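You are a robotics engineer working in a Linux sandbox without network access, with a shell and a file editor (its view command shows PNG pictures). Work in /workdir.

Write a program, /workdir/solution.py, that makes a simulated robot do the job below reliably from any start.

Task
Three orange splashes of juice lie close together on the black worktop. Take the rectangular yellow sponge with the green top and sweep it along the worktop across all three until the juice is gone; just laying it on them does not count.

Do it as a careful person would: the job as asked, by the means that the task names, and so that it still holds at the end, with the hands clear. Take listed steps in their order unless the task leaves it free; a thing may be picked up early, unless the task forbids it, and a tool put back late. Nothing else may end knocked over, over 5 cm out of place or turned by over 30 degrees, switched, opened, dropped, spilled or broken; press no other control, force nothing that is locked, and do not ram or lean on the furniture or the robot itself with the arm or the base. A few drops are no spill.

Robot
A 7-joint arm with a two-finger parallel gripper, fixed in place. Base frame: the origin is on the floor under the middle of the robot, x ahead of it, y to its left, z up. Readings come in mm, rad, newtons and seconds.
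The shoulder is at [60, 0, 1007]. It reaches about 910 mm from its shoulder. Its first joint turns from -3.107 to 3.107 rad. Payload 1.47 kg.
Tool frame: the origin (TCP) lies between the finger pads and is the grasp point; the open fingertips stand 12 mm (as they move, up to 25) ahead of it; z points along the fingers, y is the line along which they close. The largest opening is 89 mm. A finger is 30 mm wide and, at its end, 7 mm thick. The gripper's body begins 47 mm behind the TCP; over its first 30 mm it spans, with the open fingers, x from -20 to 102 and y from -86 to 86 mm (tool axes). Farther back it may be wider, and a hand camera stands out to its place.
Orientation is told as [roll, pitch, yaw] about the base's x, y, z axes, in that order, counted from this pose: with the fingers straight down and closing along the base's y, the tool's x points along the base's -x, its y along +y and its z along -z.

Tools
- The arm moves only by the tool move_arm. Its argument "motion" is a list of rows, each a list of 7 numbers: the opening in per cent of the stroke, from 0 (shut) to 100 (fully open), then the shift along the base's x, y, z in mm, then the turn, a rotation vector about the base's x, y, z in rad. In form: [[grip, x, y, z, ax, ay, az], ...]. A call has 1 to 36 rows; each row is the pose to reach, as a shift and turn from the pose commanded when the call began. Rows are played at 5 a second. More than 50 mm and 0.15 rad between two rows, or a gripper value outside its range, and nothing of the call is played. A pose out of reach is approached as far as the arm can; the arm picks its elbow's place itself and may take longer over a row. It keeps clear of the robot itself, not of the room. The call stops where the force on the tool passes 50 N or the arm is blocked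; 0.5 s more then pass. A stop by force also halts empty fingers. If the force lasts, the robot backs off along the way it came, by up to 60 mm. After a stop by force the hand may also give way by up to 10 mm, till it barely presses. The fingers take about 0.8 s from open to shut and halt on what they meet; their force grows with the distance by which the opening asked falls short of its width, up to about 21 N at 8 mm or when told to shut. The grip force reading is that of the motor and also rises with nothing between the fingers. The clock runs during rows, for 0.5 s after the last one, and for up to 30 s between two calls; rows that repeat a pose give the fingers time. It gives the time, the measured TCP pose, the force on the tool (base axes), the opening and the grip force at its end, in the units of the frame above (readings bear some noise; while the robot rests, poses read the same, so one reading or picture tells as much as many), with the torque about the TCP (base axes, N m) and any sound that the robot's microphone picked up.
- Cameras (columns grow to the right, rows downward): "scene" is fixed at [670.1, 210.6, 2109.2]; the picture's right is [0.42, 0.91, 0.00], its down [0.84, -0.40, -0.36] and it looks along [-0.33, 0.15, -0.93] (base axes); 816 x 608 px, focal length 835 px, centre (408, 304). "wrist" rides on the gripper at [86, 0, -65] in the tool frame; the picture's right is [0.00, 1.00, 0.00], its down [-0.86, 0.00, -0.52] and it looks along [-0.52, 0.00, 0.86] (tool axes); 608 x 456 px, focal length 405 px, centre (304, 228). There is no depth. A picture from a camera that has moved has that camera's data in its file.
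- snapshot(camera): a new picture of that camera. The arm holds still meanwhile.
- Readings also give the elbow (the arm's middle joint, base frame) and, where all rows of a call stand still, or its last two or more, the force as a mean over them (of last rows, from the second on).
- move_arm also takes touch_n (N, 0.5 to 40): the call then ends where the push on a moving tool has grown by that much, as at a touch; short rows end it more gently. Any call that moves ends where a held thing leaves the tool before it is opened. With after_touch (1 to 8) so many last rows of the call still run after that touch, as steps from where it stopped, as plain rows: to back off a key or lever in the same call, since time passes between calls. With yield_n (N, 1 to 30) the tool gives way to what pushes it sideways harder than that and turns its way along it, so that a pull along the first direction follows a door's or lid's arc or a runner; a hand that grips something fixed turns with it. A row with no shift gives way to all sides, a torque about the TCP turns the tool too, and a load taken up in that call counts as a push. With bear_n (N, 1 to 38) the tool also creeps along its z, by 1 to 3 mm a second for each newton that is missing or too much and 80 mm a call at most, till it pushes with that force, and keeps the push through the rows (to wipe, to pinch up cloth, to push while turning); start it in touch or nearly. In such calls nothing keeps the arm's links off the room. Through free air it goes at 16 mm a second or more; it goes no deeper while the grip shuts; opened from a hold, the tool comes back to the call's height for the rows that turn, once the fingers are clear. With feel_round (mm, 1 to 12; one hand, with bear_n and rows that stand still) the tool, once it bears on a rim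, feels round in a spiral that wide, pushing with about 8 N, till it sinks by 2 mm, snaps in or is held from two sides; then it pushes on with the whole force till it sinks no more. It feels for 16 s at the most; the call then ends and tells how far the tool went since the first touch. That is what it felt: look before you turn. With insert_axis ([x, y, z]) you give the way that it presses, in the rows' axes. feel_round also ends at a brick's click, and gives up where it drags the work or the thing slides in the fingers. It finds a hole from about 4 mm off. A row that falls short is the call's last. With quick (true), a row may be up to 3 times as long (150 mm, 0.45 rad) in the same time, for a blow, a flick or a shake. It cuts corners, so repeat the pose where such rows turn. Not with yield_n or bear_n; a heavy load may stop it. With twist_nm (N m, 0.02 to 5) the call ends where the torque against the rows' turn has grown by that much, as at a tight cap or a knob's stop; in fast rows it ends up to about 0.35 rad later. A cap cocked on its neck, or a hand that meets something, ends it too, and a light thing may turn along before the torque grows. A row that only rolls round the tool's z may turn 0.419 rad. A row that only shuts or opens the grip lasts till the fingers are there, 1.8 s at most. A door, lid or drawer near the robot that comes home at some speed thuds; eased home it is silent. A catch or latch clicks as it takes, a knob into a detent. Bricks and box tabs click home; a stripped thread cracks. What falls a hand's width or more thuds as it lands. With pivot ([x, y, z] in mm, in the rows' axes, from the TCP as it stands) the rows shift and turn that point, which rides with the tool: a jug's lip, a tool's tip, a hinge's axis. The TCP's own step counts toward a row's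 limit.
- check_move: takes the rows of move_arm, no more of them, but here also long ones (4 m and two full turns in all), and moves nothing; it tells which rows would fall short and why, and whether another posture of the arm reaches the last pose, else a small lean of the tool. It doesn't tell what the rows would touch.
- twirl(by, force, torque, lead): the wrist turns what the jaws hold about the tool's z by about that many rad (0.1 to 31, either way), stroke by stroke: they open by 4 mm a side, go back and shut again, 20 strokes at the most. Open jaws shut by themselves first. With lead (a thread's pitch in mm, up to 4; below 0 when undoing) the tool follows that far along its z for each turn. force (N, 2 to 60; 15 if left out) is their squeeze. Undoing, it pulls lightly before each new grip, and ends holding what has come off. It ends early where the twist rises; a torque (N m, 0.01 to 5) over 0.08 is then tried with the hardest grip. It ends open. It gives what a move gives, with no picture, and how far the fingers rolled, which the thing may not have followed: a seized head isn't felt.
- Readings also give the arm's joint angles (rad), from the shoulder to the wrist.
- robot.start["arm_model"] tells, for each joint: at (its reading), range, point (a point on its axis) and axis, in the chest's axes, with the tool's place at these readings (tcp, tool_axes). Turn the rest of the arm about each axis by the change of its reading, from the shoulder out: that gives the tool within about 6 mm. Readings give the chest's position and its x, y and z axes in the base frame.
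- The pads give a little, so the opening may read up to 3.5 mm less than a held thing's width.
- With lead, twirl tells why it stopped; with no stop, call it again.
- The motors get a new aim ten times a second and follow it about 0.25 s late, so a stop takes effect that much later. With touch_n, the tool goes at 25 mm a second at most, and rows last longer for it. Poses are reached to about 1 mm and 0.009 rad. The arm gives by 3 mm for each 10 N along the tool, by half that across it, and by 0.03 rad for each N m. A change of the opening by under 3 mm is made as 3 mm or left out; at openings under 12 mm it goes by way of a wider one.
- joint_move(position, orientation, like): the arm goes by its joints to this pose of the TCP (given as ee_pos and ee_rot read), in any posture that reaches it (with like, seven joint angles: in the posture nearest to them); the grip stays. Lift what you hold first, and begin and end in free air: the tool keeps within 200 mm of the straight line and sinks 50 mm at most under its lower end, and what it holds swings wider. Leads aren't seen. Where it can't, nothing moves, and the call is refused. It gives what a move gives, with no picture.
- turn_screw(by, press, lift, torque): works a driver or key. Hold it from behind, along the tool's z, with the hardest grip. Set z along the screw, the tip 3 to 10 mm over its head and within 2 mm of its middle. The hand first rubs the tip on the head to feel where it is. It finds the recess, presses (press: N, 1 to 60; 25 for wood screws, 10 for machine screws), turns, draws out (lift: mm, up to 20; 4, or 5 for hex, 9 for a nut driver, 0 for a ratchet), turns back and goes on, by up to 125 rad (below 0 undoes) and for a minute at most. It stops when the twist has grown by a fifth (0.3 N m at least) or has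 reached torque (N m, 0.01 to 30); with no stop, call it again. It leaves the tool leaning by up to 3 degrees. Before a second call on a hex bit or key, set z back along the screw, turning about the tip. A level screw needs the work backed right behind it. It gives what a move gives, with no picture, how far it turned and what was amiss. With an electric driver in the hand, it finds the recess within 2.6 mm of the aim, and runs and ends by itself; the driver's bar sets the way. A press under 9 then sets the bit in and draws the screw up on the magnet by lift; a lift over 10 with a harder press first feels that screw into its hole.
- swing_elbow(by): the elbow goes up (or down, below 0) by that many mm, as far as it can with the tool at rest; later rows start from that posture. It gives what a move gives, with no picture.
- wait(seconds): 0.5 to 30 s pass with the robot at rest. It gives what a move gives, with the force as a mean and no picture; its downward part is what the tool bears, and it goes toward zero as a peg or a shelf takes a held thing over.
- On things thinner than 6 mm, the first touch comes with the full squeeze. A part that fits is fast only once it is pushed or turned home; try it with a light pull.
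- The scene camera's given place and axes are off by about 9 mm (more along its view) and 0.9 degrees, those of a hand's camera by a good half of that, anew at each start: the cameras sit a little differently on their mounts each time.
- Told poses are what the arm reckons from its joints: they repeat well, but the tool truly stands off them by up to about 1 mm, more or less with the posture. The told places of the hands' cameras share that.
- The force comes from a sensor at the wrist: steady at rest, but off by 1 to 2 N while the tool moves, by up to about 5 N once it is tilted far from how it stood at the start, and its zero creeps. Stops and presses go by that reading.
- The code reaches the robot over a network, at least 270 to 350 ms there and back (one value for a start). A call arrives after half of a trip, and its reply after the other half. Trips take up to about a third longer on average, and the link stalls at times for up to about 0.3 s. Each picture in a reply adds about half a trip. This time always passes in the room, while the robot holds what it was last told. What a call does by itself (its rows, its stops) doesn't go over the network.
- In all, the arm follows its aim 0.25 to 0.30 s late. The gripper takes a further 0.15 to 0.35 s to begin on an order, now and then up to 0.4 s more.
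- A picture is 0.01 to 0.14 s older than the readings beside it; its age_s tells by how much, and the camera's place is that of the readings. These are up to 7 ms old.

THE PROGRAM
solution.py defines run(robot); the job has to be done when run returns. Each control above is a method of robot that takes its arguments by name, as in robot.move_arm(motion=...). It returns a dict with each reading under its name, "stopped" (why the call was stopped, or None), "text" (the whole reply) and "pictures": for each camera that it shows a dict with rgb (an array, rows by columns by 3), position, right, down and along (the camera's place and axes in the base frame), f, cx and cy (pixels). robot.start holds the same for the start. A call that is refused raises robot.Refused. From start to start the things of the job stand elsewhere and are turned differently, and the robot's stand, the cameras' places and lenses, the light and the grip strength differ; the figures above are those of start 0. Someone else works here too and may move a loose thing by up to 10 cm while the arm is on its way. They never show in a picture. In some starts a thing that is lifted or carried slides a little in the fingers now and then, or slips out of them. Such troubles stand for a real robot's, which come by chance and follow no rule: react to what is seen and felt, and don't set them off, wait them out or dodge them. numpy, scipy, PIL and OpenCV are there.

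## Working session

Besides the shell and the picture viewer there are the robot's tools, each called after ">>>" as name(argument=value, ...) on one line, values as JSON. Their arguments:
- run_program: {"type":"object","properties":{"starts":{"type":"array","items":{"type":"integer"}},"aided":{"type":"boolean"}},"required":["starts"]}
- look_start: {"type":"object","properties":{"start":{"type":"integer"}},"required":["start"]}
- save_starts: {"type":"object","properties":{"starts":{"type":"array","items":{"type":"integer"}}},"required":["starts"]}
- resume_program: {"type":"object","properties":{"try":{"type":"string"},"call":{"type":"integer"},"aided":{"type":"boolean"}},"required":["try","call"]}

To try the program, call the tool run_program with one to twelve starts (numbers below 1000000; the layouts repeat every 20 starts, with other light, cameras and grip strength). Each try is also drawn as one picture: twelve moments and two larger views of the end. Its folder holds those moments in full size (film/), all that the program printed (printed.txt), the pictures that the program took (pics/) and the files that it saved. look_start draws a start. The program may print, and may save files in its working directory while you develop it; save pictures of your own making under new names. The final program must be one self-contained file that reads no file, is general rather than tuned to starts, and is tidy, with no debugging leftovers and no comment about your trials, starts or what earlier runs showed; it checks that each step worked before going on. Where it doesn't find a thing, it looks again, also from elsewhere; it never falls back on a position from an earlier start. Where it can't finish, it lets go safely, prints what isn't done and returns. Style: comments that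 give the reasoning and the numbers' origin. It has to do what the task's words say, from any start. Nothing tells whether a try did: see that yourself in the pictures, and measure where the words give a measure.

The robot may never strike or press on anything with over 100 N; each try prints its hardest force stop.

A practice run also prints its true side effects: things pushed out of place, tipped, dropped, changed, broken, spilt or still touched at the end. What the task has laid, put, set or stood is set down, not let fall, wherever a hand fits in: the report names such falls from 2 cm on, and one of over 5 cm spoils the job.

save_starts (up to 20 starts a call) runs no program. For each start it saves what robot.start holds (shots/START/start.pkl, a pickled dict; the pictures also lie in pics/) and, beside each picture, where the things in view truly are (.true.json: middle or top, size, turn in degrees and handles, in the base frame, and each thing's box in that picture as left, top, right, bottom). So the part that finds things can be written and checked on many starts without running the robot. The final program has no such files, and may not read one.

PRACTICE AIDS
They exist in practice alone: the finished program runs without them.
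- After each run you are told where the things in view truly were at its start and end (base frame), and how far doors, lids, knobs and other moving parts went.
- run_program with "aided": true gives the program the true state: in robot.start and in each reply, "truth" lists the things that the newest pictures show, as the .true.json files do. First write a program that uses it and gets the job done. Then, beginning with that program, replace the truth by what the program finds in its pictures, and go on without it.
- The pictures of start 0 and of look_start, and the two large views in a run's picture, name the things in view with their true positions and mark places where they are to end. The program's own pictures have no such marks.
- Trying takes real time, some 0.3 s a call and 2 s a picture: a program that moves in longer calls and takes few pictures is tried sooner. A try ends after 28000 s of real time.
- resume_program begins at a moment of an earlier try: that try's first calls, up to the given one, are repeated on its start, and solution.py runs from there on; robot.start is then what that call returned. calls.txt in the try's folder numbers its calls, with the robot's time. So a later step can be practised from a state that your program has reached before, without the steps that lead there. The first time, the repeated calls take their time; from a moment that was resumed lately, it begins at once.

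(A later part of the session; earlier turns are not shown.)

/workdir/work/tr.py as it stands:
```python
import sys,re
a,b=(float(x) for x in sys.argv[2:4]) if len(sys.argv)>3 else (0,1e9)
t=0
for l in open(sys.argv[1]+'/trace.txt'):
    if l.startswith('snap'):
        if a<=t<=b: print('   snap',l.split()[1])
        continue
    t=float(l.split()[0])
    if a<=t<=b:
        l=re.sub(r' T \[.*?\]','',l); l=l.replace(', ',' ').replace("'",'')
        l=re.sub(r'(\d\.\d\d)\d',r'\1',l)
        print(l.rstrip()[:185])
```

```bash
cd /workdir && cat work/main.py
```

```text
"""Wipe three splashes of juice off the worktop with the sponge, and put the sponge back.

1. Survey: look at the splashes from four sides. That gives their outlines, the
   worktop's height and how the hand's camera truly sits on its mount.
2. Take the sponge across its width, after a last look from just above it.
3. Sweep it over the splashes in overlapping lanes, pressing lightly.
4. Set it down where it lay, and look for juice or film that is left.
A step that fails raises Setback: the hand lets go, looks again and tries anew.

Lengths are in mm, angles in rad and forces in N; places are in the base frame.
"""
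from collections import namedtuple

import cv2
import numpy as np
from scipy.ndimage import median_filter
from scipy.optimize import least_squares
from scipy.spatial.transform import Rotation

# The things. The sponge's size is measured from its outline in the pictures.
SPONGE_LENGTH, SPONGE_WIDTH, SPONGE_HEIGHT = 96.0, 66.0, 32.0
SPLASH_COUNT = 3
USUAL_WORKTOP = 900.0  # a kitchen's standard height: a first guess, till the survey measures it

# The hand, from the robot's description.
STROKE = 88.9
CAMERA_OUT, CAMERA_UP, CAMERA_TILT = 86.0, 65.0, np.arctan2(0.52, 0.86)
ROLL_LIMIT = 2.95  # the last joint ends at 3.05

# Openings and forces.
OPEN = SPONGE_WIDTH + 18  # 9 mm to spare at each side; wider would only spread the knuckles
HOLD = SPONGE_WIDTH - 21  # the foam pushes back with about a third of a newton per mm: 7 N
HELD_FORCE = 2.5          # well under those 7 N, and over what idle fingers read
PRESS = 5.0               # over the force sensor's 2 N of error, under what the grip can hold

# Heights of the TCP over the worktop. The fingertips are 12 mm lower when open, 23 mm at HOLD.
GRASP_Z = SPONGE_HEIGHT + 1   # the pads take the upper 19 mm; the tips keep off the worktop
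SCRAPE_Z = 25.0               # any lower and the tips would rub the worktop
CARRY_Z = GRASP_Z + 38        # clears a plate or sink plug (27 mm), yet a slip falls under 4 cm
CHECK_Z = SPONGE_HEIGHT + 45  # as low as the whole sponge still shows between the fingers
CLEAR_Z = 135.0               # the tips pass over a mug or a glass (95 mm)

# A view is (roll of the wrist, outward lean). With this lean the camera looks almost straight
# down, so neither window nor lamp is mirrored in the glossy top.
OVERHEAD = (0.0, 0.45)
ATTEMPTS = 10

Sponge = namedtuple("Sponge", "centre heading whole")
Splash = namedtuple("Splash", "centre area outline whole")


class Setback(Exception):
    """A step did not work; it may be tried again."""


def unit(angle):
    return np.array([np.cos(angle), np.sin(angle)])


def wrap(angle, period=2 * np.pi):
    return (angle + period / 2) % period - period / 2


def distance(a, b):
    """How far apart two places are, seen from above."""
    return np.linalg.norm(a[:2] - b[:2])


def grow(mask, radius):
    disc = cv2.getStructuringElement(cv2.MORPH_ELLIPSE, (2 * radius + 1,) * 2)
    return cv2.dilate(mask.astype(np.uint8), disc) > 0


def fill(shape, polygons):
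    mask = np.zeros(shape, np.uint8)
    for polygon in polygons:
        cv2.fillPoly(mask, [np.round(polygon).astype(np.int32)], 1)
    return mask > 0


def blobs(mask):
    """The outlines of a mask's patches, in pixels, without specks of grain."""
    mask = cv2.morphologyEx(mask.astype(np.uint8), cv2.MORPH_OPEN, np.ones((3, 3), np.uint8))
    return [c[:, 0] for c in cv2.findContours(mask, cv2.RETR_EXTERNAL, cv2.CHAIN_APPROX_NONE)[0]]


def total_area(splashes):
    return sum(splash.area for splash in splashes)


class View:
    """A picture with its camera, and what can be found in it."""

    def __init__(self, picture, mount=np.zeros(6)):
        self.picture = picture
        self.correct(mount)
        self.middle = np.array([picture["cx"], picture["cy"]]) - 0.5
        smooth = cv2.GaussianBlur(picture["rgb"], (0, 0), 1).astype(np.float32) / 255
        self.hue, self.sat, self.val = cv2.split(cv2.cvtColor(smooth, cv2.COLOR_RGB2HSV))
        self.border = np.ones(self.hue.shape, bool)
        self.border[2:-2, 2:-2] = False
        # The scouring pad's hue is about 135 degrees; the span allows for a colour cast.
        self.greens = blobs((self.hue > 95) & (self.hue < 172) & (self.sat > 0.2) & (self.val > 0.1))

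    def correct(self, mount):
        """Apply the mount's error: a shift and a rotation vector, in the camera's own axes."""
        told = np.array([self.picture[axis] for axis in ("right", "down", "along")], float)
        self.eye = np.asarray(self.picture["position"], float) + mount[:3] @ told
        self.axes = Rotation.from_rotvec(mount[3:]).as_matrix() @ told
        return self

    def to_plane(self, pixels, z):
        slopes = (np.reshape(pixels, (-1, 2)) - self.middle) / self.picture["f"]
        rays = slopes @ self.axes[:2] + self.axes[2]
        return self.eye[:2] + rays[:, :2] * (z - self.eye[2]) / rays[:, 2:]

    def to_pixels(self, points, z):
        heights = np.full(points.shape[:-1] + (1,), z)
        local = (np.concatenate([points, heights], -1) - self.eye) @ self.axes.T
        return np.float32(self.middle + self.picture["f"] * local[..., :2] / local[..., 2:])

    def sponge(self, worktop):
        """The green patch that is nearest to the sponge in size, or None.

        A sixth of it is enough to steer by. It is whole if it fills a rectangle
        of the sponge's size, to within what the round corners and blur explain.
        """
        outlines = [np.float32(self.to_plane(pixels, worktop + SPONGE_HEIGHT)) for pixels in self.greens]
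        misses = [abs(cv2.contourArea(o) / (SPONGE_LENGTH * SPONGE_WIDTH) - 1) for o in outlines]
        if not misses or min(misses) > 5 / 6:
            return None
        best = int(np.argmin(misses))
        centre, (length, width), degrees = cv2.minAreaRect(outlines[best])
        if length < width:
            length, width, degrees = width, length, degrees + 90
        columns, rows = self.greens[best].T
        whole = (not self.border[rows, columns].any()
                 and cv2.contourArea(outlines[best]) > 0.88 * length * width
                 and max(abs(length / SPONGE_LENGTH - 1), abs(width / SPONGE_WIDTH - 1)) < 0.12)
        return Sponge(np.array(centre), np.radians(degrees), whole)

    def hidden(self, worktop):
        """The picture's border and the sponge, from its green top down its yellow sides."""
        hulls = []
        for top in self.greens:
            if cv2.contourArea(top) > 200:
                foot = self.to_pixels(self.to_plane(top, worktop + SPONGE_HEIGHT), worktop)
                hulls.append(cv2.convexHull(np.vstack([np.float32(top), foot]))[:, 0])
        return grow(fill(self.hue.shape, hulls), 5) | self.border

    def splashes(self, worktop):
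        """The largest group of juice patches that lie close together."""
        hidden = self.hidden(worktop)
        rim = grow(hidden, 2)
        warm = (self.hue > 19) & (self.hue < 65) & (self.sat > 0.3) & (self.val > 0.4)
        found = []
        for pixels in blobs(warm & ~hidden):
            outline = self.to_plane(pixels, worktop + 1)  # a puddle stands about 1 mm high
            m = cv2.moments(np.float32(outline))
            if not 100 < m["m00"] < 3000:  # a splash covers some 1400 mm2, a mug over 5000
                continue
            # Juice has a hue of about 30 degrees, yellow things over 42. Where the camera's red
            # is at its limit, though, juice looks yellow too, and only size and place tell.
            inside = fill(warm.shape, [pixels])
            hue, sat, val = (np.median(channel[inside]) for channel in (self.hue, self.sat, self.val))
            if 0.35 < sat < 0.75 and (hue < 38 or val > 0.97):
                centre = np.array([m["m10"], m["m01"]]) / m["m00"]
                found.append(Splash(centre, m["m00"], outline, not rim[pixels[:, 1], pixels[:, 0]].any()))
        # Splashes that lie close together are within two of their widths of each other.
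        groups = [[b for b in found if distance(a.centre, b.centre) < 90] for a in found]
        return max(groups, key=total_area, default=[])

    def shows_film(self, outlines, worktop):
        """Whether a thin film is left in or near these outlines.

        Film is as brown as the stone's own patches, but it has a sharp rim and
        they have none. So look for steep steps in red minus blue, on a map with
        1 mm cells and in parts of the stone's brightness.
        """
        corner = np.vstack(outlines).min(0) - 25
        size = (np.vstack(outlines).max(0) + 25 - corner).astype(int)
        u, v = cv2.split(self.to_pixels(corner + np.stack(np.meshgrid(*map(np.arange, size)), -1), worktop))
        rgb = cv2.GaussianBlur(self.picture["rgb"].astype(np.float32), (0, 0), 0.8)
        top = cv2.remap(rgb, u, v, cv2.INTER_LINEAR)
        hidden = cv2.remap(self.hidden(worktop).astype(np.uint8), u, v, cv2.INTER_NEAREST, borderValue=1)
        area = grow(fill(u.shape, [o - corner for o in outlines]), 12) & ~grow(hidden, 8)
        if not area.any():
            raise Setback("the wiped place cannot be seen")
        # The median takes out the stone's veins, which are under 3 mm wide, and keeps steps.
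        warmth = median_filter(top[..., 0] - top[..., 2], 7) / np.median(top[area])
        slope = np.hypot(*np.gradient(cv2.GaussianBlur(warmth, (0, 0), 1)))
        print("  film", slope[area].max().round(3), np.sum(slope[area] > 0.05))  #DEV
        # Bare stone changes by up to 4 % per mm, a film's rim by 6 to 10 %; 15 cells are 5 mm of rim.
        return np.sum(slope[area] > 0.05) >= 15


def calibrate(views, worktop):
    """The mount's error and the worktop's height that make the hand camera's views agree.

    As told, the camera may be 10 mm out, more than the jaws have to spare. Its
    error turns with the wrist while the splashes stay put, so a fit can tell them apart.
    """
    above, seen = 1.0, [[s.centre for s in view.splashes(worktop) if s.whole] for view in views]
    if sum(map(bool, seen)) < 3:  # the sponge covers them, so it serves as the mark itself
        sponges = [view.sponge(worktop) for view in views]
        above, seen = SPONGE_HEIGHT, [[s.centre] if s and s.whole else [] for s in sponges]
    marks = np.array(max(seen, key=len))
    sightings = [(view, view.to_pixels(centre, worktop + above), np.linalg.norm(marks - centre, axis=1).argmin())
                 for view, centres in zip(views, seen) for centre in centres]

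    def misses(x):
        """x holds the mount's error (6), the worktop's height and the marks' places."""
        places = x[7:].reshape(-1, 2)
        return np.array([view.correct(x[:6]).to_plane(pixel, x[6] + above)[0] - places[mark]
                         for view, pixel, mark in sightings])

    def costs(x):
        """Each term is over its spread: 0.5 mm for a sighting, 5 mm and 0.5 degrees for the mount."""
        return np.r_[misses(x).ravel() / 0.5, x[:3] / 5, x[3:6] / 0.009, (x[6] - worktop) / 30]

    while len({view for view, _, _ in sightings}) >= 3:
        x = least_squares(costs, np.r_[np.zeros(6), worktop, marks.ravel()], x_scale="jac").x
        gaps = np.linalg.norm(misses(x), axis=1)
        if gaps.max() < 1.5:  # the arm's own poses are good to 1 mm
            print("  cal", x[6].round(1), len(sightings), gaps.max().round(2), end="")  #DEV
            return x[:6], x[6]
        del sightings[gaps.argmax()]  # a highlight or a finger may have bitten into an outline
    raise Setback("the views of the juice do not agree")


class Arm:
    """Moves the hand, fingers down, to places in the base frame.

    A yaw is not wrapped: it counts the turns of the last joint. The roll is that
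    joint's angle with the elbow upright; at 0 the camera is on the hand's far
    side, and near +-pi, at the joint's two ends, it is on the robot's side.
    """

    def __init__(self, robot):
        self.robot = robot
        self.state = robot.start
        self.opening = STROKE
        self.holding = False
        model = robot.start["arm_model"]
        shoulder, elbow, wrist = (np.array(model["point"][joint]) for joint in (1, 3, 5))
        self.shoulder = shoulder + robot.start["chest position"]
        self.span = np.linalg.norm(elbow - shoulder) + np.linalg.norm(wrist - elbow)
        hand, along = np.array(model["tcp"]) - wrist, np.array(model["tool_axes"])[:, 2]
        self.hand_length = abs(hand @ along)
        self.hand_offset = np.linalg.norm(np.cross(hand, along))

    @property
    def position(self):
        return np.array(self.state["ee_pos"], float)

    @property
    def turn(self):
        return Rotation.from_euler("xyz", self.state["ee_rot"])

    @property
    def yaw(self):
        _, _, z, w = self.turn.as_quat()
        rough = self.yaw_for(self.position, self.state["joint angles"][6])
        return rough + wrap(2 * np.arctan2(z, w) - rough)

    def bearing(self, place):
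        return np.arctan2(place[1] - self.shoulder[1], place[0] - self.shoulder[0])

    def yaw_for(self, place, roll):
        return self.bearing(place) - np.pi - roll

    def roll_for(self, place, yaw):
        return self.bearing(place) - np.pi - yaw

    def lean_for(self, xy, z):
        """The least outward lean of the fingers that leaves the elbow a little bent."""
        out, up = distance(xy, self.shoulder), z - self.shoulder[2]
        for lean in np.arange(0, 0.7, 0.01):
            c, s = np.cos(lean), np.sin(lean)
            wrist = (out - self.hand_offset * c - self.hand_length * s,
                     up + self.hand_length * c - self.hand_offset * s)
            if np.hypot(*wrist) < 0.985 * self.span:
                return lean
        raise Setback("a place is out of reach")

    def play(self, rows, **options):
        """Play rows at the present opening, and tell why they were stopped, if they were."""
        percent = 100 * (self.opening / STROKE)
        self.state = self.robot.move_arm(motion=[[percent, *map(float, row)] for row in rows], **options)
        if self.holding and self.state["grasp_force"] < HELD_FORCE:
            self.holding = False
            raise Setback("the sponge slipped out of the fingers")
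        return self.state["stopped"]

    def grip(self, opening):
        self.opening = opening
        self.play(np.zeros((7, 6)))  # 1.4 s: the fingers may begin late, and take up to 0.8 s

    def take_posture(self, xy, z, roll):
        """Go there with the elbow upright; swung aside, it cannot follow strokes near the robot."""
        yaw = self.yaw_for(xy, roll)
        try:
            self.state = self.robot.joint_move(
                position=[*map(float, xy), float(z)], orientation=[0.0, 0.0, float(wrap(yaw))],
                like=[float(self.bearing(xy)), 0.2, 0.0, 1.4, 0.0, 1.5, float(roll)])
        except self.robot.Refused:
            self.move(xy, z, yaw)

    def move(self, xy, z, yaw=None, lean=0.0, step=45.0, touch=None):
< truncated lines 311-318 >
...step, eased=not touch), **options)
            if stopped and touch:
                return True
            if stopped:
                raise Setback(f"the arm was stopped ({stopped})")
            if np.linalg.norm(self.position - goal) < 6 and (aim * self.turn.inv()).magnitude() < 0.06:
                return False
        raise Setback("the arm fell short of its aim")

    def rows_to(self, goal, yaw, lean, step, eased):
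        """As much of the way as one call can hold: 36 rows, and under half a turn."""
        shift, yaw0 = goal - self.position, self.yaw
        lean0 = (self.turn * Rotation.from_euler("z", -yaw0)).as_rotvec()
        angle = abs(yaw - yaw0) + np.linalg.norm(lean - lean0)
        count = int(max(np.linalg.norm(shift) / step, angle / 0.13)) + 1  # a row may turn 0.15
        steps = np.r_[1 / 3, 2 / 3, np.ones(max(0, count - 2)), 2 / 3, 1 / 3] if eased else np.ones(count)
        shares = np.cumsum(steps) / steps.sum()
        rows = []
        for share in shares[shares * angle < 3][:36]:
            turn = (Rotation.from_rotvec(lean0 + share * (lean - lean0))
                    * Rotation.from_euler("z", yaw0 + share * (yaw - yaw0)))
            rows.append([*(share * shift), *(turn * self.turn.inv()).as_rotvec()])
        return rows

    def slide(self, path, force):
        """Follow places along the worktop, pressing down; tell whether the end was reached."""
        stopped = self.play([[*shift, 0, 0, 0, 0] for shift in path - self.position[:2]], bear_n=force)
        if stopped:
            raise Setback(f"a stroke was stopped ({stopped})")
        return distance(self.position, path[-1]) < 10


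class Job:
    """The steps of the job, and what is known so far."""

    def __init__(self, robot):
        self.robot = robot
        self.arm = Arm(robot)
        self.worktop = USUAL_WORKTOP
        self.mount = np.zeros(6)
        self.outlines = []     # of the juice, as found
        self.centre = None     # of those outlines
        self.all_seen = False  # whether they include what lay under the sponge
        self.home = None       # where the sponge is to go back, with the hand's yaw there
        self.wiped = False

    # Looking

    def look(self, camera):
        picture = self.robot.snapshot(camera=camera)["pictures"][camera]
        return View(picture, self.mount) if camera == "wrist" else View(picture)

    def lookouts(self):
        """Views of both cameras: from where the arm is, then with it drawn in, up and aside."""
        arm = self.arm
        yield self.look("wrist"), self.look("scene")
        self.rise()
        bearing = arm.bearing(arm.position)
        for swing in (0, -0.6, 0.6):
            xy = arm.shoulder[:2] + 380 * unit(bearing + swing)
            roll = np.copysign(2.4, arm.state["joint angles"][6])  # the camera faces outward
            arm.move(xy, self.worktop + 300, arm.yaw_for(xy, roll))
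            yield self.look("wrist"), self.look("scene")

    def find_juice(self):
        for views in self.lookouts():
            found = max((view.splashes(self.worktop) for view in views), key=total_area)
            if found:
                return found
        raise Setback("no juice was found")

    def find_sponge(self):
        for views in self.lookouts():
            found = [sponge for sponge in (view.sponge(self.worktop) for view in views) if sponge]
            if found:
                return max(found, key=lambda sponge: sponge.whole)
        raise Setback("the sponge was not found")

    def view_of(self, xy, roll, lean):
        """A view with xy in its middle, from 240 mm: that keeps the TCP above CLEAR_Z."""
        yaw = self.arm.yaw_for(xy, roll)
        tilt = CAMERA_TILT - lean
        ahead = CAMERA_OUT * np.cos(lean) - CAMERA_UP * np.sin(lean) - 240 * np.sin(tilt)
        height = 240 * np.cos(tilt) - CAMERA_OUT * np.sin(lean) - CAMERA_UP * np.cos(lean)
        self.rise()
        self.arm.move(xy + ahead * unit(yaw), self.worktop + height, yaw, lean)
        return self.look("wrist")

    def survey(self):
        """Quarter turns of the wrist show the mount's error; the lean shows the height."""
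        arm = self.arm
        found = self.find_juice()
        side = np.copysign(np.pi / 2, arm.state["joint angles"][6])
        self.rise()
        # A joint move may sink by 50 mm on its way, so it ends well above CLEAR_Z.
        arm.take_posture(np.mean([s.centre for s in found], axis=0), self.worktop + CLEAR_Z + 85, side)
        views = []
        for roll, lean in ((side, 0.0), (0.0, 0.0), OVERHEAD, (-side, 0.0)):
            views.append(self.view_of(np.mean([s.centre for s in found], axis=0), roll, lean))
            found = views[-1].splashes(self.worktop) or found
        self.mount, self.worktop = calibrate([view.correct(np.zeros(6)) for view in views], self.worktop)
        groups = [view.correct(self.mount).splashes(self.worktop) for view in views]
        if not any(groups):
            raise Setback("the juice does not show from near by")
        self.outlines = [splash.outline for group in groups for splash in group]
        self.centre = (np.vstack(self.outlines).min(0) + np.vstack(self.outlines).max(0)) / 2
        self.all_seen = max(sum(splash.whole for splash in group) for group in groups) >= SPLASH_COUNT

    def juice_is_gone(self):
        view = self.view_of(self.centre, *OVERHEAD)
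        left = [splash for splash in view.splashes(self.worktop) if distance(splash.centre, self.centre) < 110]
        self.outlines += [splash.outline for splash in left]
        return not view.shows_film(self.outlines, self.worktop) and not left

    # Taking the sponge and letting go of it

    def rise(self):
        if self.arm.position[2] < self.worktop + CLEAR_Z - 10:
            self.arm.move(self.arm.position[:2], self.worktop + CLEAR_Z, step=25)

    def grasp_yaw(self, sponge):
        """The yaw that closes the jaws across the sponge, with the camera on the robot's side.

        The camera hangs lower than a mug's rim, and the crockery stands beyond the
        sponge. Where the last joint ends, the yaw falls short by up to 0.19 rad;
        the jaws have room for that, and turn the sponge as they close.
        """
        arm = self.arm
        now = arm.roll_for(sponge.centre, arm.yaw)
        roll = now + wrap(arm.roll_for(sponge.centre, sponge.heading) - now, np.pi)
        # The nearest roll will do unless it is plainly wrong, so that noise never spins the wrist.
        if not np.pi / 2 - 0.1 < abs(roll) < np.pi + 0.03:
            roll = wrap(roll, np.pi)
            roll -= np.copysign(np.pi, roll)
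        return arm.yaw_for(sponge.centre, np.clip(roll, -ROLL_LIMIT, ROLL_LIMIT))

    def line_up(self):
        """Bring the open hand just over the sponge, looking anew after each move."""
        arm = self.arm
        arm.opening = OPEN
        sponge = self.find_sponge()
        for _ in range(6):
            yaw = self.grasp_yaw(sponge)
            low = distance(arm.position, sponge.centre) < 25 and abs(yaw - arm.yaw) < 0.25
            if low:
                if arm.move(sponge.centre, self.worktop + CHECK_Z, yaw, step=5, touch=4):
                    raise Setback("the hand met something above the sponge")
            else:
                self.rise()
                arm.move(sponge.centre, self.worktop + CLEAR_Z, yaw)
            seen = self.look("wrist").sponge(self.worktop)
            print("  sp", seen and f"{seen.centre.round()} {np.degrees(seen.heading):.0f} {int(seen.whole)}", end="")  #DEV
            sponge = seen or self.find_sponge()
            if (low and seen and distance(arm.position, seen.centre) < 5
                    and abs(self.grasp_yaw(seen) - arm.yaw) < 0.08):
                return seen
        raise Setback("the hand could not be lined up with the sponge")

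    def draw_out(self, sponge):
        """Pull the sponge 40 mm toward the juice, where there is room, with the fingertips on its top."""
        arm = self.arm
        print("  draw", end="")  #DEV
        arm.grip(20.0)
        if not arm.move(sponge.centre, self.worktop + SPONGE_HEIGHT + 12, step=2.5, touch=2):
            raise Setback("the fingertips did not meet the sponge")
        way = 40 * (self.centre - sponge.centre) / distance(self.centre, sponge.centre)
        arm.slide(arm.position[:2] + np.outer(np.linspace(0, 1, 13), way), 3.0)
        self.rise()

    def reach_round(self):
        """Lower the open jaws round the sponge. Short rows make any touch a gentle one."""
        arm = self.arm
        blocked_at = None
        for _ in range(5):
            sponge = self.line_up()
            cramped = blocked_at is not None and distance(sponge.centre, blocked_at) < 10
            # With over 0.1 rad of lean, one finger would be 9 mm higher than the other.
            too_far = arm.lean_for(sponge.centre, self.worktop + GRASP_Z) > 0.1
            if cramped or too_far or not sponge.whole:
                self.draw_out(sponge)
            elif arm.move(sponge.centre, self.worktop + GRASP_Z, self.grasp_yaw(sponge), step=3, touch=3):
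                blocked_at = sponge.centre
                self.rise()
            else:
                return sponge
        raise Setback("the jaws do not get round the sponge")

    def pick_up(self):
        arm = self.arm
        sponge = self.reach_round()
        arm.grip(HOLD)
        if arm.state["grasp_force"] < HELD_FORCE or arm.state["grip_width"] > HOLD + 10:
            raise Setback("the fingers did not close on the sponge")
        arm.holding = True
        if self.home is None:
            self.home = sponge._replace(heading=arm.yaw)

    def carry(self, xy, yaw):
        self.arm.move(self.arm.position[:2], self.worktop + CARRY_Z, step=12)
        self.arm.move(xy, self.worktop + CARRY_Z, yaw, step=25)

    def touch_down(self):
        return self.arm.move(self.arm.position[:2], self.worktop + SCRAPE_Z + 2, step=2.5, touch=2)

    def let_go(self):
        """Open the hand and lift it clear; what it holds is first lowered till the worktop bears it."""
        arm = self.arm
        if arm.holding and arm.state["ft_force"][2] < 2:
            self.touch_down()
        arm.holding = False
        if arm.opening < OPEN:
            arm.grip(OPEN)
        self.rise()

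    def put_back(self):
        self.carry(self.home.centre, self.home.heading)
        self.let_go()
        sponge = self.look("wrist").sponge(self.worktop)
        # About half of the 5 cm and 30 degrees by which a thing counts as out of place.
        if not (sponge and distance(sponge.centre, self.home.centre) < 25
                and abs(wrap(sponge.heading - self.home.heading, np.pi)) < 0.3):
            raise Setback("the sponge is not back in its place")

    # Wiping

    def uncover(self):
        """If the sponge lay on the juice, set it beside it and survey the juice anew."""
        gap = distance(self.home.centre, self.centre)
        if gap < 120:  # half of the group's width and half of the sponge's diagonal
            self.home = self.home._replace(centre=self.centre + (self.home.centre - self.centre) * 140 / gap)
            self.put_back()
            self.survey()
            self.pick_up()
        self.all_seen = True

    def lanes(self, yaw):
        """The two ends of each lane, the nearest first.

        Lanes run the way the jaws close, so a finger pushes the sponge along. They
        are at most 20 mm apart, and the outer ones take the sponge's end 20 mm past
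        the juice. The sponge's middle turns 15 mm past it: short strokes keep off
        the worktop's edge and the things around.
        """
        axes = np.array([unit(yaw), unit(yaw + np.pi / 2)])
        axes *= np.where(axes @ (self.centre - self.arm.position[:2]) < 0, -1, 1)[:, None]
        spread = np.vstack(self.outlines) @ axes.T
        low, high = spread.min(0), spread.max(0)
        half = max(0.0, (high[0] - low[0] - SPONGE_LENGTH) / 2 + 20)
        offsets = (low[0] + high[0]) / 2 + np.linspace(-half, half, int(2 * half / 20) + 2)
        return [np.array([[offset, low[1] - 15], [offset, high[1] + 15]]) @ axes for offset in offsets]

    def sweep(self, begin, end):
        """Four strokes along a lane, as each takes up only a share; they ease into their turns."""
        arm = self.arm
        lead_in = np.linspace(arm.position[:2], begin, 5)[1:]
        shares = (1 - np.cos(np.arange(1, 33) * np.pi / 8)) / 2
        finished = arm.slide(np.vstack([lead_in, begin + np.outer(shares, end - begin)]), PRESS)
        if arm.position[2] < self.worktop + SCRAPE_Z:
            raise Setback("the sponge rode up in the fingers")
        return finished

    def wipe(self):
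        arm = self.arm
        # The strokes swing the arm by up to 0.2 rad, which the last joint has to make up for.
        limit = ROLL_LIMIT - 0.35
        yaw = arm.yaw_for(self.centre, np.clip(arm.roll_for(self.centre, arm.yaw), -limit, limit))
        lanes = self.lanes(yaw)
        if distance(arm.position, self.centre) < 100:  # taken up again at the juice: it stays down
            arm.move(lanes[0][0], arm.position[2], yaw, step=15)
        else:
            self.carry(lanes[0][0], yaw)
            if not self.touch_down():
                raise Setback("the sponge did not meet the worktop")
            # Closing jaws draw it 4 mm down; if it hangs 6 mm lower still, it has slid or tipped.
            if arm.position[2] > self.worktop + GRASP_Z + 10:
                raise Setback("the sponge has slid in the fingers")
        for begin, end in lanes:
            if not any(self.sweep(begin, end) for _ in range(3)):
                raise Setback("the arm could not follow the strokes")
        self.wiped = True

    def attempt(self):
        """Do what is still to be done."""
        if not self.outlines:
            self.survey()
        self.pick_up()
        if not self.all_seen:
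            self.uncover()
        if not self.wiped:
            self.wipe()
        self.put_back()
        if not self.juice_is_gone():
            self.wiped = False
            raise Setback("some juice is left")

    def back_off(self):
        """Let go safely after a setback. Setting down may itself fail, if the sponge slips meanwhile."""
        for _ in range(3):
            try:
                return self.let_go()
            except (Setback, self.robot.Refused) as why:
                print(f"While letting go: {why}.")


def run(robot):
    job = Job(robot)
    for _ in range(ATTEMPTS):
        try:
            job.attempt()
        except (Setback, robot.Refused) as why:
            print(f"Setback: {why}.")
            job.back_off()
        else:
            print("The juice is gone and the sponge is back in its place.")
            return
    if job.wiped:
        print("Not done: the juice was wiped, but the sponge may not be back, and the result is unchecked.")
    else:
        print("Not done: the juice is not all wiped up.")
```

```bash
cd /workdir && cat work/faults.py work/devtail.py work/mk.py; ls runs | tail -20; python work/tr.py runs/008_start8 | head -80
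```

```text
def place(p, rel, heading_deg):
    """Put the sponge at juice centre + rel, as another person might, and start afresh."""
    j = Job(p); j.survey(); j.pick_up(); a = j.arm
    xy = j.centre + np.array(rel, float)
    j.carry(xy, j.grasp_yaw(Sponge(xy, np.radians(heading_deg), True)))
    a.move(xy, j.worktop + 30, step=2.5, touch=2); a.holding = False; a.grip(72); j.rise()
    a.opening = STROKE; a.move([330, 250], 1180, a.yaw_for([330, 250], np.copysign(2.4, a.state['joint angles'][6])))
    p.start = {**p.start, **{k: v for k, v in a.state.items() if k != 'pictures'}}
    print('\nstaged at', xy.round())

def drop_on(p, nth):
    """Open the jaws half way through the nth carry, so that the sponge falls."""
    carry, n = Job.carry, [0]
    def faulty(self, xy, yaw):
        n[0] += 1
        if n[0] in nth:
            a = self.arm; carry(self, (a.position[:2] + xy) / 2, yaw)
            p.move_arm(motion=[[95, 0, 0, 0, 0, 0, 0]] * 5); print(' DROPPED', end='')
        carry(self, xy, yaw)
    Job.carry = faulty

def weak_first(lanes):
    """The first wipe makes a single stroke."""
    wipe, sweep, n = Job.wipe, Job.sweep, [0]
    def w(self): n[0] += 1; self.k = 0; wipe(self)
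    def s(self, b, e):
        if n[0] > 1: return sweep(self, b, e)
        self.k += 1
        if self.k in lanes:
            self.arm.slide(np.vstack([np.linspace(self.arm.position[:2], b, 6), np.linspace(b, e, 10)]), PRESS) if self.k == lanes[0] else self.arm.slide(np.vstack([np.linspace(self.arm.position[:2], e, 6), np.linspace(e, b, 10)]), PRESS)
        return True
    Job.wipe, Job.sweep = w, s

def stale(offsets):
    """Shift chosen sightings of the sponge, as if it was moved right after that look."""
    sp, n = View.sponge, [0]
    def f(self, w):
        s = sp(self, w); n[0] += 1
        if s and n[0] in offsets: print(' SHIFT', end=''); return s._replace(centre=s.centre + offsets[n[0]])
        return s
    View.sponge = f

def late(offset):
    """The sponge is not where the last look showed it."""
    lu, n = Job.line_up, [0]
    def f(self):
        s = lu(self); n[0] += 1
        if n[0] == 1:
            s = s._replace(centre=s.centre + offset); self.arm.move(s.centre, self.arm.position[2]); print(' LATE', end='')
        return s
    Job.line_up = f

def slid(mm):
    """The first grasp is shallow, as after a slide."""
    pick, n = Job.pick_up, [0]
    def f(self):
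        global GRASP_Z
        n[0] += 1; z = GRASP_Z
        if n[0] == 1: GRASP_Z = z + mm
        try: pick(self)
        finally: GRASP_Z = z
    Job.pick_up = f

def stage(p):
    k = np.argmin(np.linalg.norm(np.array(STARTS) - p.start['ee_pos'], axis=1))
    eval(PLAN[k])


_run = run
def run(robot):
    import pickle
    np.set_printoptions(suppress=True)
    log = open("trace.txt", "w"); shots = []
    class Proxy:
        Refused = robot.Refused
        start = robot.start
        hook = None
        def move_arm(self, **k):
            if self.hook: k = self.hook(k) or k
            t = robot.move_arm(**k)
            print(t['clock'], len(k['motion']), {a: b for a, b in k.items() if a != 'motion'}, t['ee_pos'], t['ee_rot'], 'F', t['ft_force'], 'T', t['ft_torque'], 'w', t['grip_width'], t['grasp_force'], 'q', t['joint angles'], t['stopped'] or '', t.get('sound', ''), file=log, flush=True)
            return t
        def joint_move(self, **k):
            t = robot.joint_move(**k)
            print(t['clock'], 'joint', t['ee_pos'], t['ee_rot'], 'q', t['joint angles'], t['stopped'] or '', file=log, flush=True)
            return t
        def snapshot(self, **k):
            t = robot.snapshot(**k); shots.append((k['camera'], 0, t['pictures'][k['camera']]))
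            print('snap', k['camera'], file=log, flush=True)
            return t
        def __getattr__(self, n): return getattr(robot, n)
    jobs = []
    init = Job.__init__
    def spy(self, r): init(self, r); jobs.append(self)
    Job.__init__ = spy
    try:
        p = Proxy()
        if 'stage' in globals(): stage(p)
        _run(p)
    finally:
        j = jobs[-1]
        pickle.dump(dict(shots=shots, mount=j.mount, worktop=j.worktop, juice=np.vstack(j.outlines) if j.outlines else None), open("log.pkl", "wb"))
import sys,pickle,json
plan=eval(sys.argv[1])
S=[pickle.load(open(f'shots/{s%20}/start.pkl','rb'))['ee_pos'] for s in plan]
open('solution.py','w').write(open('work/main.py').read()+open('work/faults.py').read()+f"\nSTARTS={S}\nPLAN={list(plan.values())}\n"+open('work/devtail.py').read())
006_start8
006_start9
007_start10
007_start14
007_start16
007_start17
007_start18
007_start19
007_start20
007_start21
007_start22
007_start23
007_start24
007_start25
008_start11
008_start2
008_start4
008_start7
008_start8
008_start9
   snap wrist
   snap scene
2.6 joint [354.3 304.4 1120.0] [-0.00 0.00 -0.76] q [0.81 -0.16 -0.01 1.78 0.0 1.52 -1.56]
4.3 4 {} [324.0 331.8 1039.6] [0.0 0.0 -0.76] F [-0.1 0.0 0.4] w 88.8 0.0 q [0.84 -0.18 0.04 2.03 0.00 1.29 -1.48]
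   snap wrist
8.8 15 {} [377.3 335.1 1040.6] [-0.00 -0.00 -2.32] F [-0.1 0.0 0.2] w 88.8 0.0 q [0.70 -0.05 0.10 1.89 0.00 1.30 -0.01]
   snap wrist
11.5 6 {} [334.7 284.2 1043.7] [0.00 0.45 -2.33] F [-0.1 0.1 0.3] w 88.8 0.0 q [0.71 -0.62 0.07 2.53 0.06 0.78 -0.05]
   snap wrist
16.7 18 {} [381.5 276.8 1040.3] [0.00 -0.00 2.37] F [-0.2 0.0 0.1] w 88.8 0.1 q [0.35 -0.19 0.32 2.02 0.06 1.30 1.42]
   snap wrist
   snap wrist
   snap scene
20.4 6 {} [435.6 425.5 1033.9] [0.0 0.00 2.39] F [0.0 -0.1 -0.1] w 84.0 0.0 q [0.50 0.34 0.43 1.44 -0.14 1.38 1.69]
   snap wrist
24.3 12 {touch_n: 4} [434.7 423.1 976.2] [0.0 0.00 2.4] F [-0.1 0.1 0.2] w 84.0 0.1 q [0.49 0.34 0.42 1.60 -0.15 1.22 1.68]
   snap wrist
28.8 15 {touch_n: 3} [434.8 422.6 931.6] [0.00 -0.00 2.38] F [0.0 -0.3 0.2] w 84.0 0.0 q [0.49 0.37 0.41 1.69 -0.15 1.11 1.70]
31.7 7 {} [435.5 423.0 934.4] [-0.00 -0.00 2.38] F [-0.2 -0.3 3.8] w 46.8 7.8 q [0.49 0.36 0.41 1.69 -0.15 1.10 1.70]
33.7 5 {} [434.7 422.3 967.1] [0.00 0.0 2.38] F [-0.2 0.0 0.0] w 46.5 6.4 q [0.49 0.34 0.41 1.62 -0.14 1.20 1.7]
35.6 5 {} [485.4 465.5 970.3] [0.00 -0.00 2.44] F [0.1 -0.2 -0.2] w 46.5 6.2 q [0.57 0.61 0.38 1.21 -0.22 1.35 1.64]
37.1 17 {touch_n: 2} [485.5 465.7 969.8] [0.00 -0.00 2.44] F [-0.2 -0.4 0.3] w 46.5 6.4 q [0.57 0.61 0.38 1.22 -0.22 1.35 1.64] stopped in row 3: the force on the tool changed by as muc
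40.0 7 {} [485.3 465.5 970.7] [0.00 -0.00 2.44] F [-1.4 -2.0 2.0] w 72.0 0.1 q [0.57 0.60 0.38 1.22 -0.22 1.34 1.64]
42.0 5 {} [485.2 465.5 1033.1] [0.0 0.00 2.44] F [0.0 0.0 0.0] w 72.5 0.1 q [0.61 0.62 0.37 1.01 -0.22 1.53 1.63]
44.9 10 {} [329.7 249.5 1180.2] [0.0 -0.00 1.48] F [0.0 0.1 0.1] w 88.8 0.0 q [0.40 -0.31 0.26 1.73 0.08 1.71 2.31]
   snap wrist
   snap scene
48.1 joint [346.6 302.2 1120.4] [-0.00 -0.00 2.38] q [0.67 -0.19 0.12 1.81 0.02 1.52 1.54]
49.8 4 {} [374.3 275.2 1039.4] [0.0 -0.00 2.38] F [0.0 0.0 0.2] w 88.8 0.1 q [0.62 -0.20 0.08 2.05 0.01 1.29 1.46]
   snap wrist
54.3 15 {} [375.8 327.9 1040.7] [0.00 0.0 -2.33] F [0.1 0.0 0.1] w 88.8 0.0 q [0.73 -0.08 0.06 1.92 0.00 1.30 -0.00]
   snap wrist
57.0 6 {} [335.3 284.2 1043.2] [-0.00 0.45 -2.34] F [0.0 0.3 0.1] w 88.8 0.0 q [0.78 -0.62 0.00 2.54 0.01 0.77 -0.00]
   snap wrist
62.0 18 {} [325.6 330.0 1040.5] [0.0 0.0 -0.76] F [0.0 0.0 0.1] w 88.8 0.1 q [1.07 -0.19 -0.16 2.03 -0.03 1.29 -1.45]
   snap wrist
   snap wrist
   snap scene
66.1 7 {} [486.1 466.5 1035.4] [0.00 -0.00 -0.70] F [0.2 -0.3 0.1] w 84.0 0.0 q [0.96 0.61 -0.23 1.00 0.13 1.53 -1.66]
   snap wrist
69.5 12 {touch_n: 4} [483.8 467.8 1000.7] [0.00 -0.00 -0.71] F [-0.3 0.0 1.1] w 84.0 0.3 q [0.98 0.58 -0.22 1.15 0.12 1.41 -1.65] stopped in row 10: the force on the tool changed by as 
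71.2 4 {} [484.2 466.8 1034.9] [0.0 0.00 -0.72] F [-0.1 -0.2 0.2] w 84.0 0.0 q [0.95 0.60 -0.21 1.01 0.12 1.53 -1.64]
   snap wrist
   snap scene
75.3 12 {touch_n: 4} [484.0 467.0 1000.9] [0.00 0.00 -0.71] F [0.0 -0.1 0.4] w 84.0 0.2 q [0.96 0.58 -0.20 1.15 0.11 1.41 -1.65] stopped in row 10: the force on the tool changed by as m
77.0 4 {} [483.2 466.8 1035.0] [-0.00 -0.00 -0.71] F [-0.1 0.3 0.0] w 84.0 0.1 q [0.94 0.61 -0.19 1.0 0.11 1.54 -1.64]
   snap wrist
   snap scene
81.0 12 {touch_n: 4} [484.2 466.0 1001.2] [0.0 -0.00 -0.70] F [-0.3 0.0 0.5] w 84.0 0.1 q [0.95 0.58 -0.18 1.15 0.10 1.41 -1.65] stopped in row 10: the force on the tool changed by as m
82.7 4 {} [484.6 465.9 1035.7] [0.0 -0.00 -0.70] F [-0.1 0.0 0.1] w 84.0 0.1 q [0.93 0.60 -0.17 1.01 0.09 1.53 -1.64]
   snap wrist
   snap scene
86.6 12 {touch_n: 4} [484.8 466.9 1001.4] [-0.00 0.00 -0.70] F [-0.4 -0.5 1.2] w 84.0 0.3 q [0.93 0.59 -0.16 1.13 0.09 1.42 -1.65] stopped in row 10: the force on the tool changed by as
88.4 4 {} [483.7 466.0 1034.6] [-0.00 -0.00 -0.71] F [-0.6 -0.1 0.2] w 84.0 0.1 q [0.92 0.61 -0.16 1.00 0.08 1.54 -1.63]
   snap wrist
   snap scene
92.3 12 {touch_n: 4} [484.4 466.3 1001.1] [0.00 -0.00 -0.71] F [0.2 -0.4 0.9] w 84.0 0.4 q [0.92 0.57 -0.15 1.15 0.08 1.41 -1.63] stopped in row 10: the force on the tool changed by as 
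94.0 4 {} [483.8 466.3 1034.8] [0.00 -0.00 -0.70] F [0.1 0.1 -0.2] w 84.0 0.1 q [0.91 0.6 -0.14 1.02 0.07 1.52 -1.63]
   snap wrist
   snap scene
97.9 12 {touch_n: 4} [484.1 466.5 1001.0] [0.00 0.00 -0.71] F [-0.1 0.0 0.3] w 84.0 0.0 q [0.91 0.57 -0.13 1.15 0.07 1.41 -1.63] stopped in row 10: the force on the tool changed by as m
99.6 4 {} [484.4 466.1 1034.7] [-0.01 -0.00 -0.71] F [-0.2 -0.3 -0.1] w 84.0 0.0 q [0.90 0.62 -0.12 0.98 0.07 1.55 -1.62]
   snap wrist
   snap scene
103.5 12 {touch_n: 4} [484.8 466.7 1000.9] [0.00 -0.00 -0.71] F [-0.1 0.0 1.0] w 84.0 0.3 q [0.90 0.57 -0.11 1.15 0.05 1.41 -1.63] stopped in row 10: the force on the tool changed by as
105.3 4 {} [484.0 466.0 1035.5] [-0.00 0.00 -0.71] F [0.3 -0.3 0.9] w 84.0 0.0 q [0.89 0.60 -0.10 1.00 0.06 1.53 -1.62]
   snap wrist
   snap scene
109.2 12 {touch_n: 4} [484.2 465.8 1001.2] [0.00 0.0 -0.71] F [-0.2 -0.2 0.5] w 84.0 0.0 q [0.89 0.57 -0.09 1.15 0.05 1.41 -1.62] stopped in row 10: the force on the tool changed by as 
111.0 4 {} [484.3 466.3 1035.5] [0.00 0.0 -0.71] F [0.3 0.1 0.0] w 84.0 0.0 q [0.88 0.6 -0.09 1.01 0.05 1.52 -1.62]
   snap wrist
   snap scene
114.9 12 {touch_n: 4} [484.2 466.4 1001.0] [0.00 0.0 -0.71] F [0.1 -0.3 1.1] w 84.0 0.0 q [0.88 0.57 -0.08 1.15 0.04 1.41 -1.61] stopped in row 10: the force on the tool changed by as m
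116.7 4 {} [483.3 466.1 1034.8] [-0.00 -0.00 -0.71] F [-0.3 -0.2 0.1] w 84.0 0.1 q [0.87 0.61 -0.07 0.99 0.04 1.54 -1.61]
   snap wrist
   snap scene
120.6 12 {touch_n: 4} [484.8 466.7 1000.8] [0.00 0.0 -0.71] F [-0.1 -0.1 0.8] w 84.0 0.6 q [0.87 0.57 -0.06 1.15 0.03 1.40 -1.61] stopped in row 10: the force on the tool changed by as 
122.4 4 {} [483.8 465.7 1035.2] [-0.00 0.00 -0.71] F [0.1 0.1 0.2] w 84.0 0.0 q [0.86 0.60 -0.05 1.00 0.03 1.53 -1.61]
```

```bash
cd /workdir && sed -n 305,322p work/main.py; ls runs/008_start8/pics | head -40; cat work/mont.py; cat runs/008_start8/printed.txt
```

```text
                like=[float(self.bearing(xy)), 0.2, 0.0, 1.4, 0.0, 1.5, float(roll)])
        except self.robot.Refused:
            self.move(xy, z, yaw)

    def move(self, xy, z, yaw=None, lean=0.0, step=45.0, touch=None):
        """Go straight there, step mm a row. With touch (N), return True if something is met."""
        goal = np.array([*xy, z], float)
        yaw = self.yaw if yaw is None else yaw
        lean = max(lean, self.lean_for(goal, z)) * np.r_[unit(self.bearing(goal) - np.pi / 2), 0]
        aim = Rotation.from_rotvec(lean) * Rotation.from_euler("z", yaw)
        options = {"touch_n": touch} if touch else {}
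        for _ in range(5):  # a long way takes several calls, and a call may end short
            stopped = self.play(self.rows_to(goal, yaw, lean, step, eased=not touch), **options)
            if stopped and touch:
                return True
            if stopped:
                raise Setback(f"the arm was stopped ({stopped})")
            if np.linalg.norm(self.position - goal) < 6 and (aim * self.turn.inv()).magnitude() < 0.06:
000_scene.json
000_scene.png
000_wrist.json
000_wrist.png
001_wrist.json
001_wrist.png
002_scene.json
002_scene.png
005_wrist.json
005_wrist.png
008_wrist.json
008_wrist.png
010_wrist.json
010_wrist.png
013_wrist.json
013_wrist.png
014_wrist.json
014_wrist.png
015_scene.json
015_scene.png
017_wrist.json
017_wrist.png
020_wrist.json
020_wrist.png
032_wrist.json
032_wrist.png
033_scene.json
033_scene.png
036_wrist.json
036_wrist.png
039_wrist.json
039_wrist.png
041_wrist.json
041_wrist.png
044_wrist.json
044_wrist.png
045_wrist.json
045_wrist.png
046_scene.json
046_scene.png
import sys,cv2,numpy as np,glob,os
def mont(files,out,cols=3,w=608,h=456):
    ims=[]
    for f in files:
        im=cv2.resize(cv2.imread(f),(w,h),interpolation=cv2.INTER_AREA)
        cv2.putText(im,os.path.basename(f)[:-4],(5,20),0,.6,(0,255,255),2); ims.append(im)
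    while len(ims)%cols: ims.append(np.zeros_like(ims[0]))
    cv2.imwrite(out,np.vstack([np.hstack(ims[k:k+cols]) for k in range(0,len(ims),cols)]))
if __name__=='__main__':
    d=sys.argv[1]; names=sys.argv[2:]
    if names: fs=[glob.glob(f'{d}/pics/{n}*.png')[0] for n in names]
    else: fs=sorted(glob.glob(f'{d}/pics/*.png'))
    if len(fs)>9: mont(fs,'work/m.png',5,320,240)
    else: mont(fs,'work/m.png',3,520,390)
  cal 899.0 12 0.22  sp [434. 423.] 137 1  sp [436. 423.] 137 1
staged at [485. 465.]
  cal 900.5 12 0.48  sp [484. 466.] 139 1Setback: the hand met something above the sponge.
Setback: the hand met something above the sponge.
Setback: the hand met something above the sponge.
Setback: the hand met something above the sponge.
Setback: the hand met something above the sponge.
Setback: the hand met something above the sponge.
Setback: the hand met something above the sponge.
Setback: the hand met something above the sponge.
Setback: the hand met something above the sponge.
Setback: the hand met something above the sponge.
Not done: the juice is not all wiped up.
```

```bash
cd /workdir && ls runs/008_start8/pics | sed -n 40,52p; python work/mont.py runs/008_start8 020_w 032_w 033_s 039_w 048_w 051_w 2>&1 | tail -1
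```

```text
046_scene.png
048_wrist.json
048_wrist.png
052_wrist.json
052_wrist.png
053_scene.json
053_scene.png
056_wrist.json
056_wrist.png
058_scene.json
058_scene.png
061_wrist.json
061_wrist.png
IndexError: list index out of range
```

View /workdir/work/m.png

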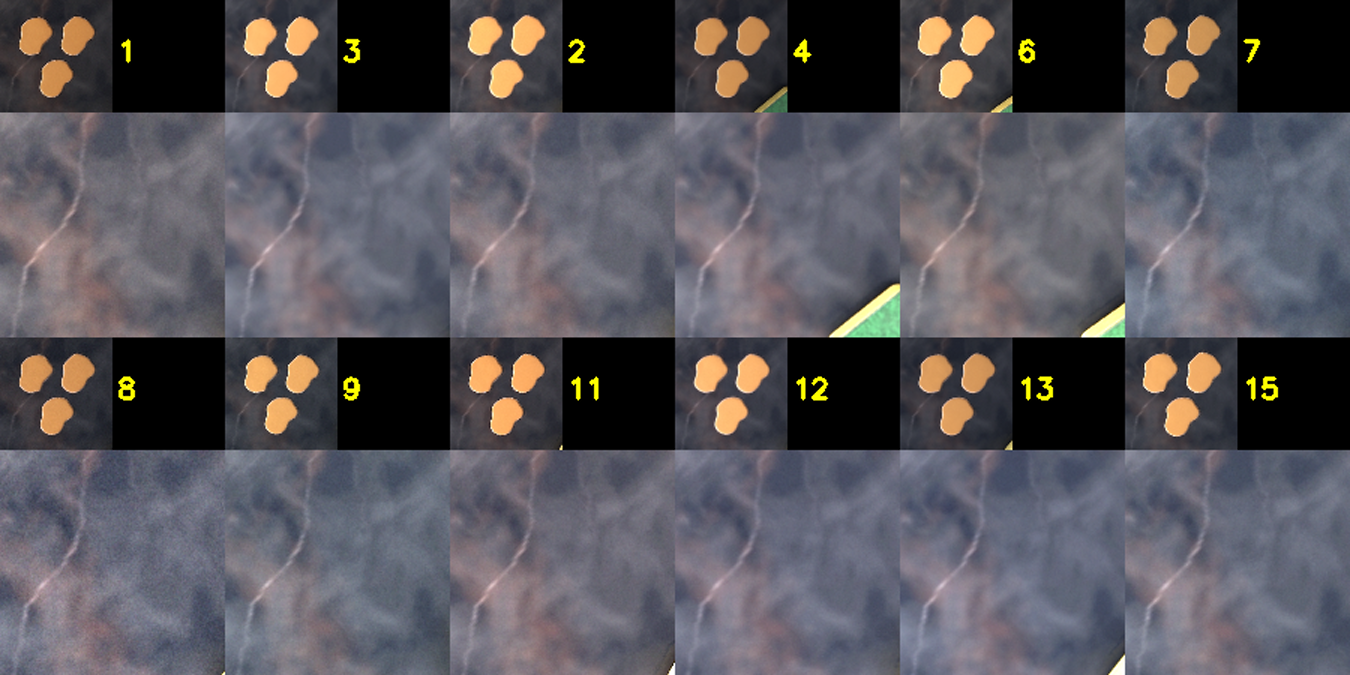

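```bash
cd /workdir && python work/mont.py runs/008_start8 020_w 032_w 033_s 039_w 048_w 052_w 2>&1 | tail -1
```

```text
(no output)
```

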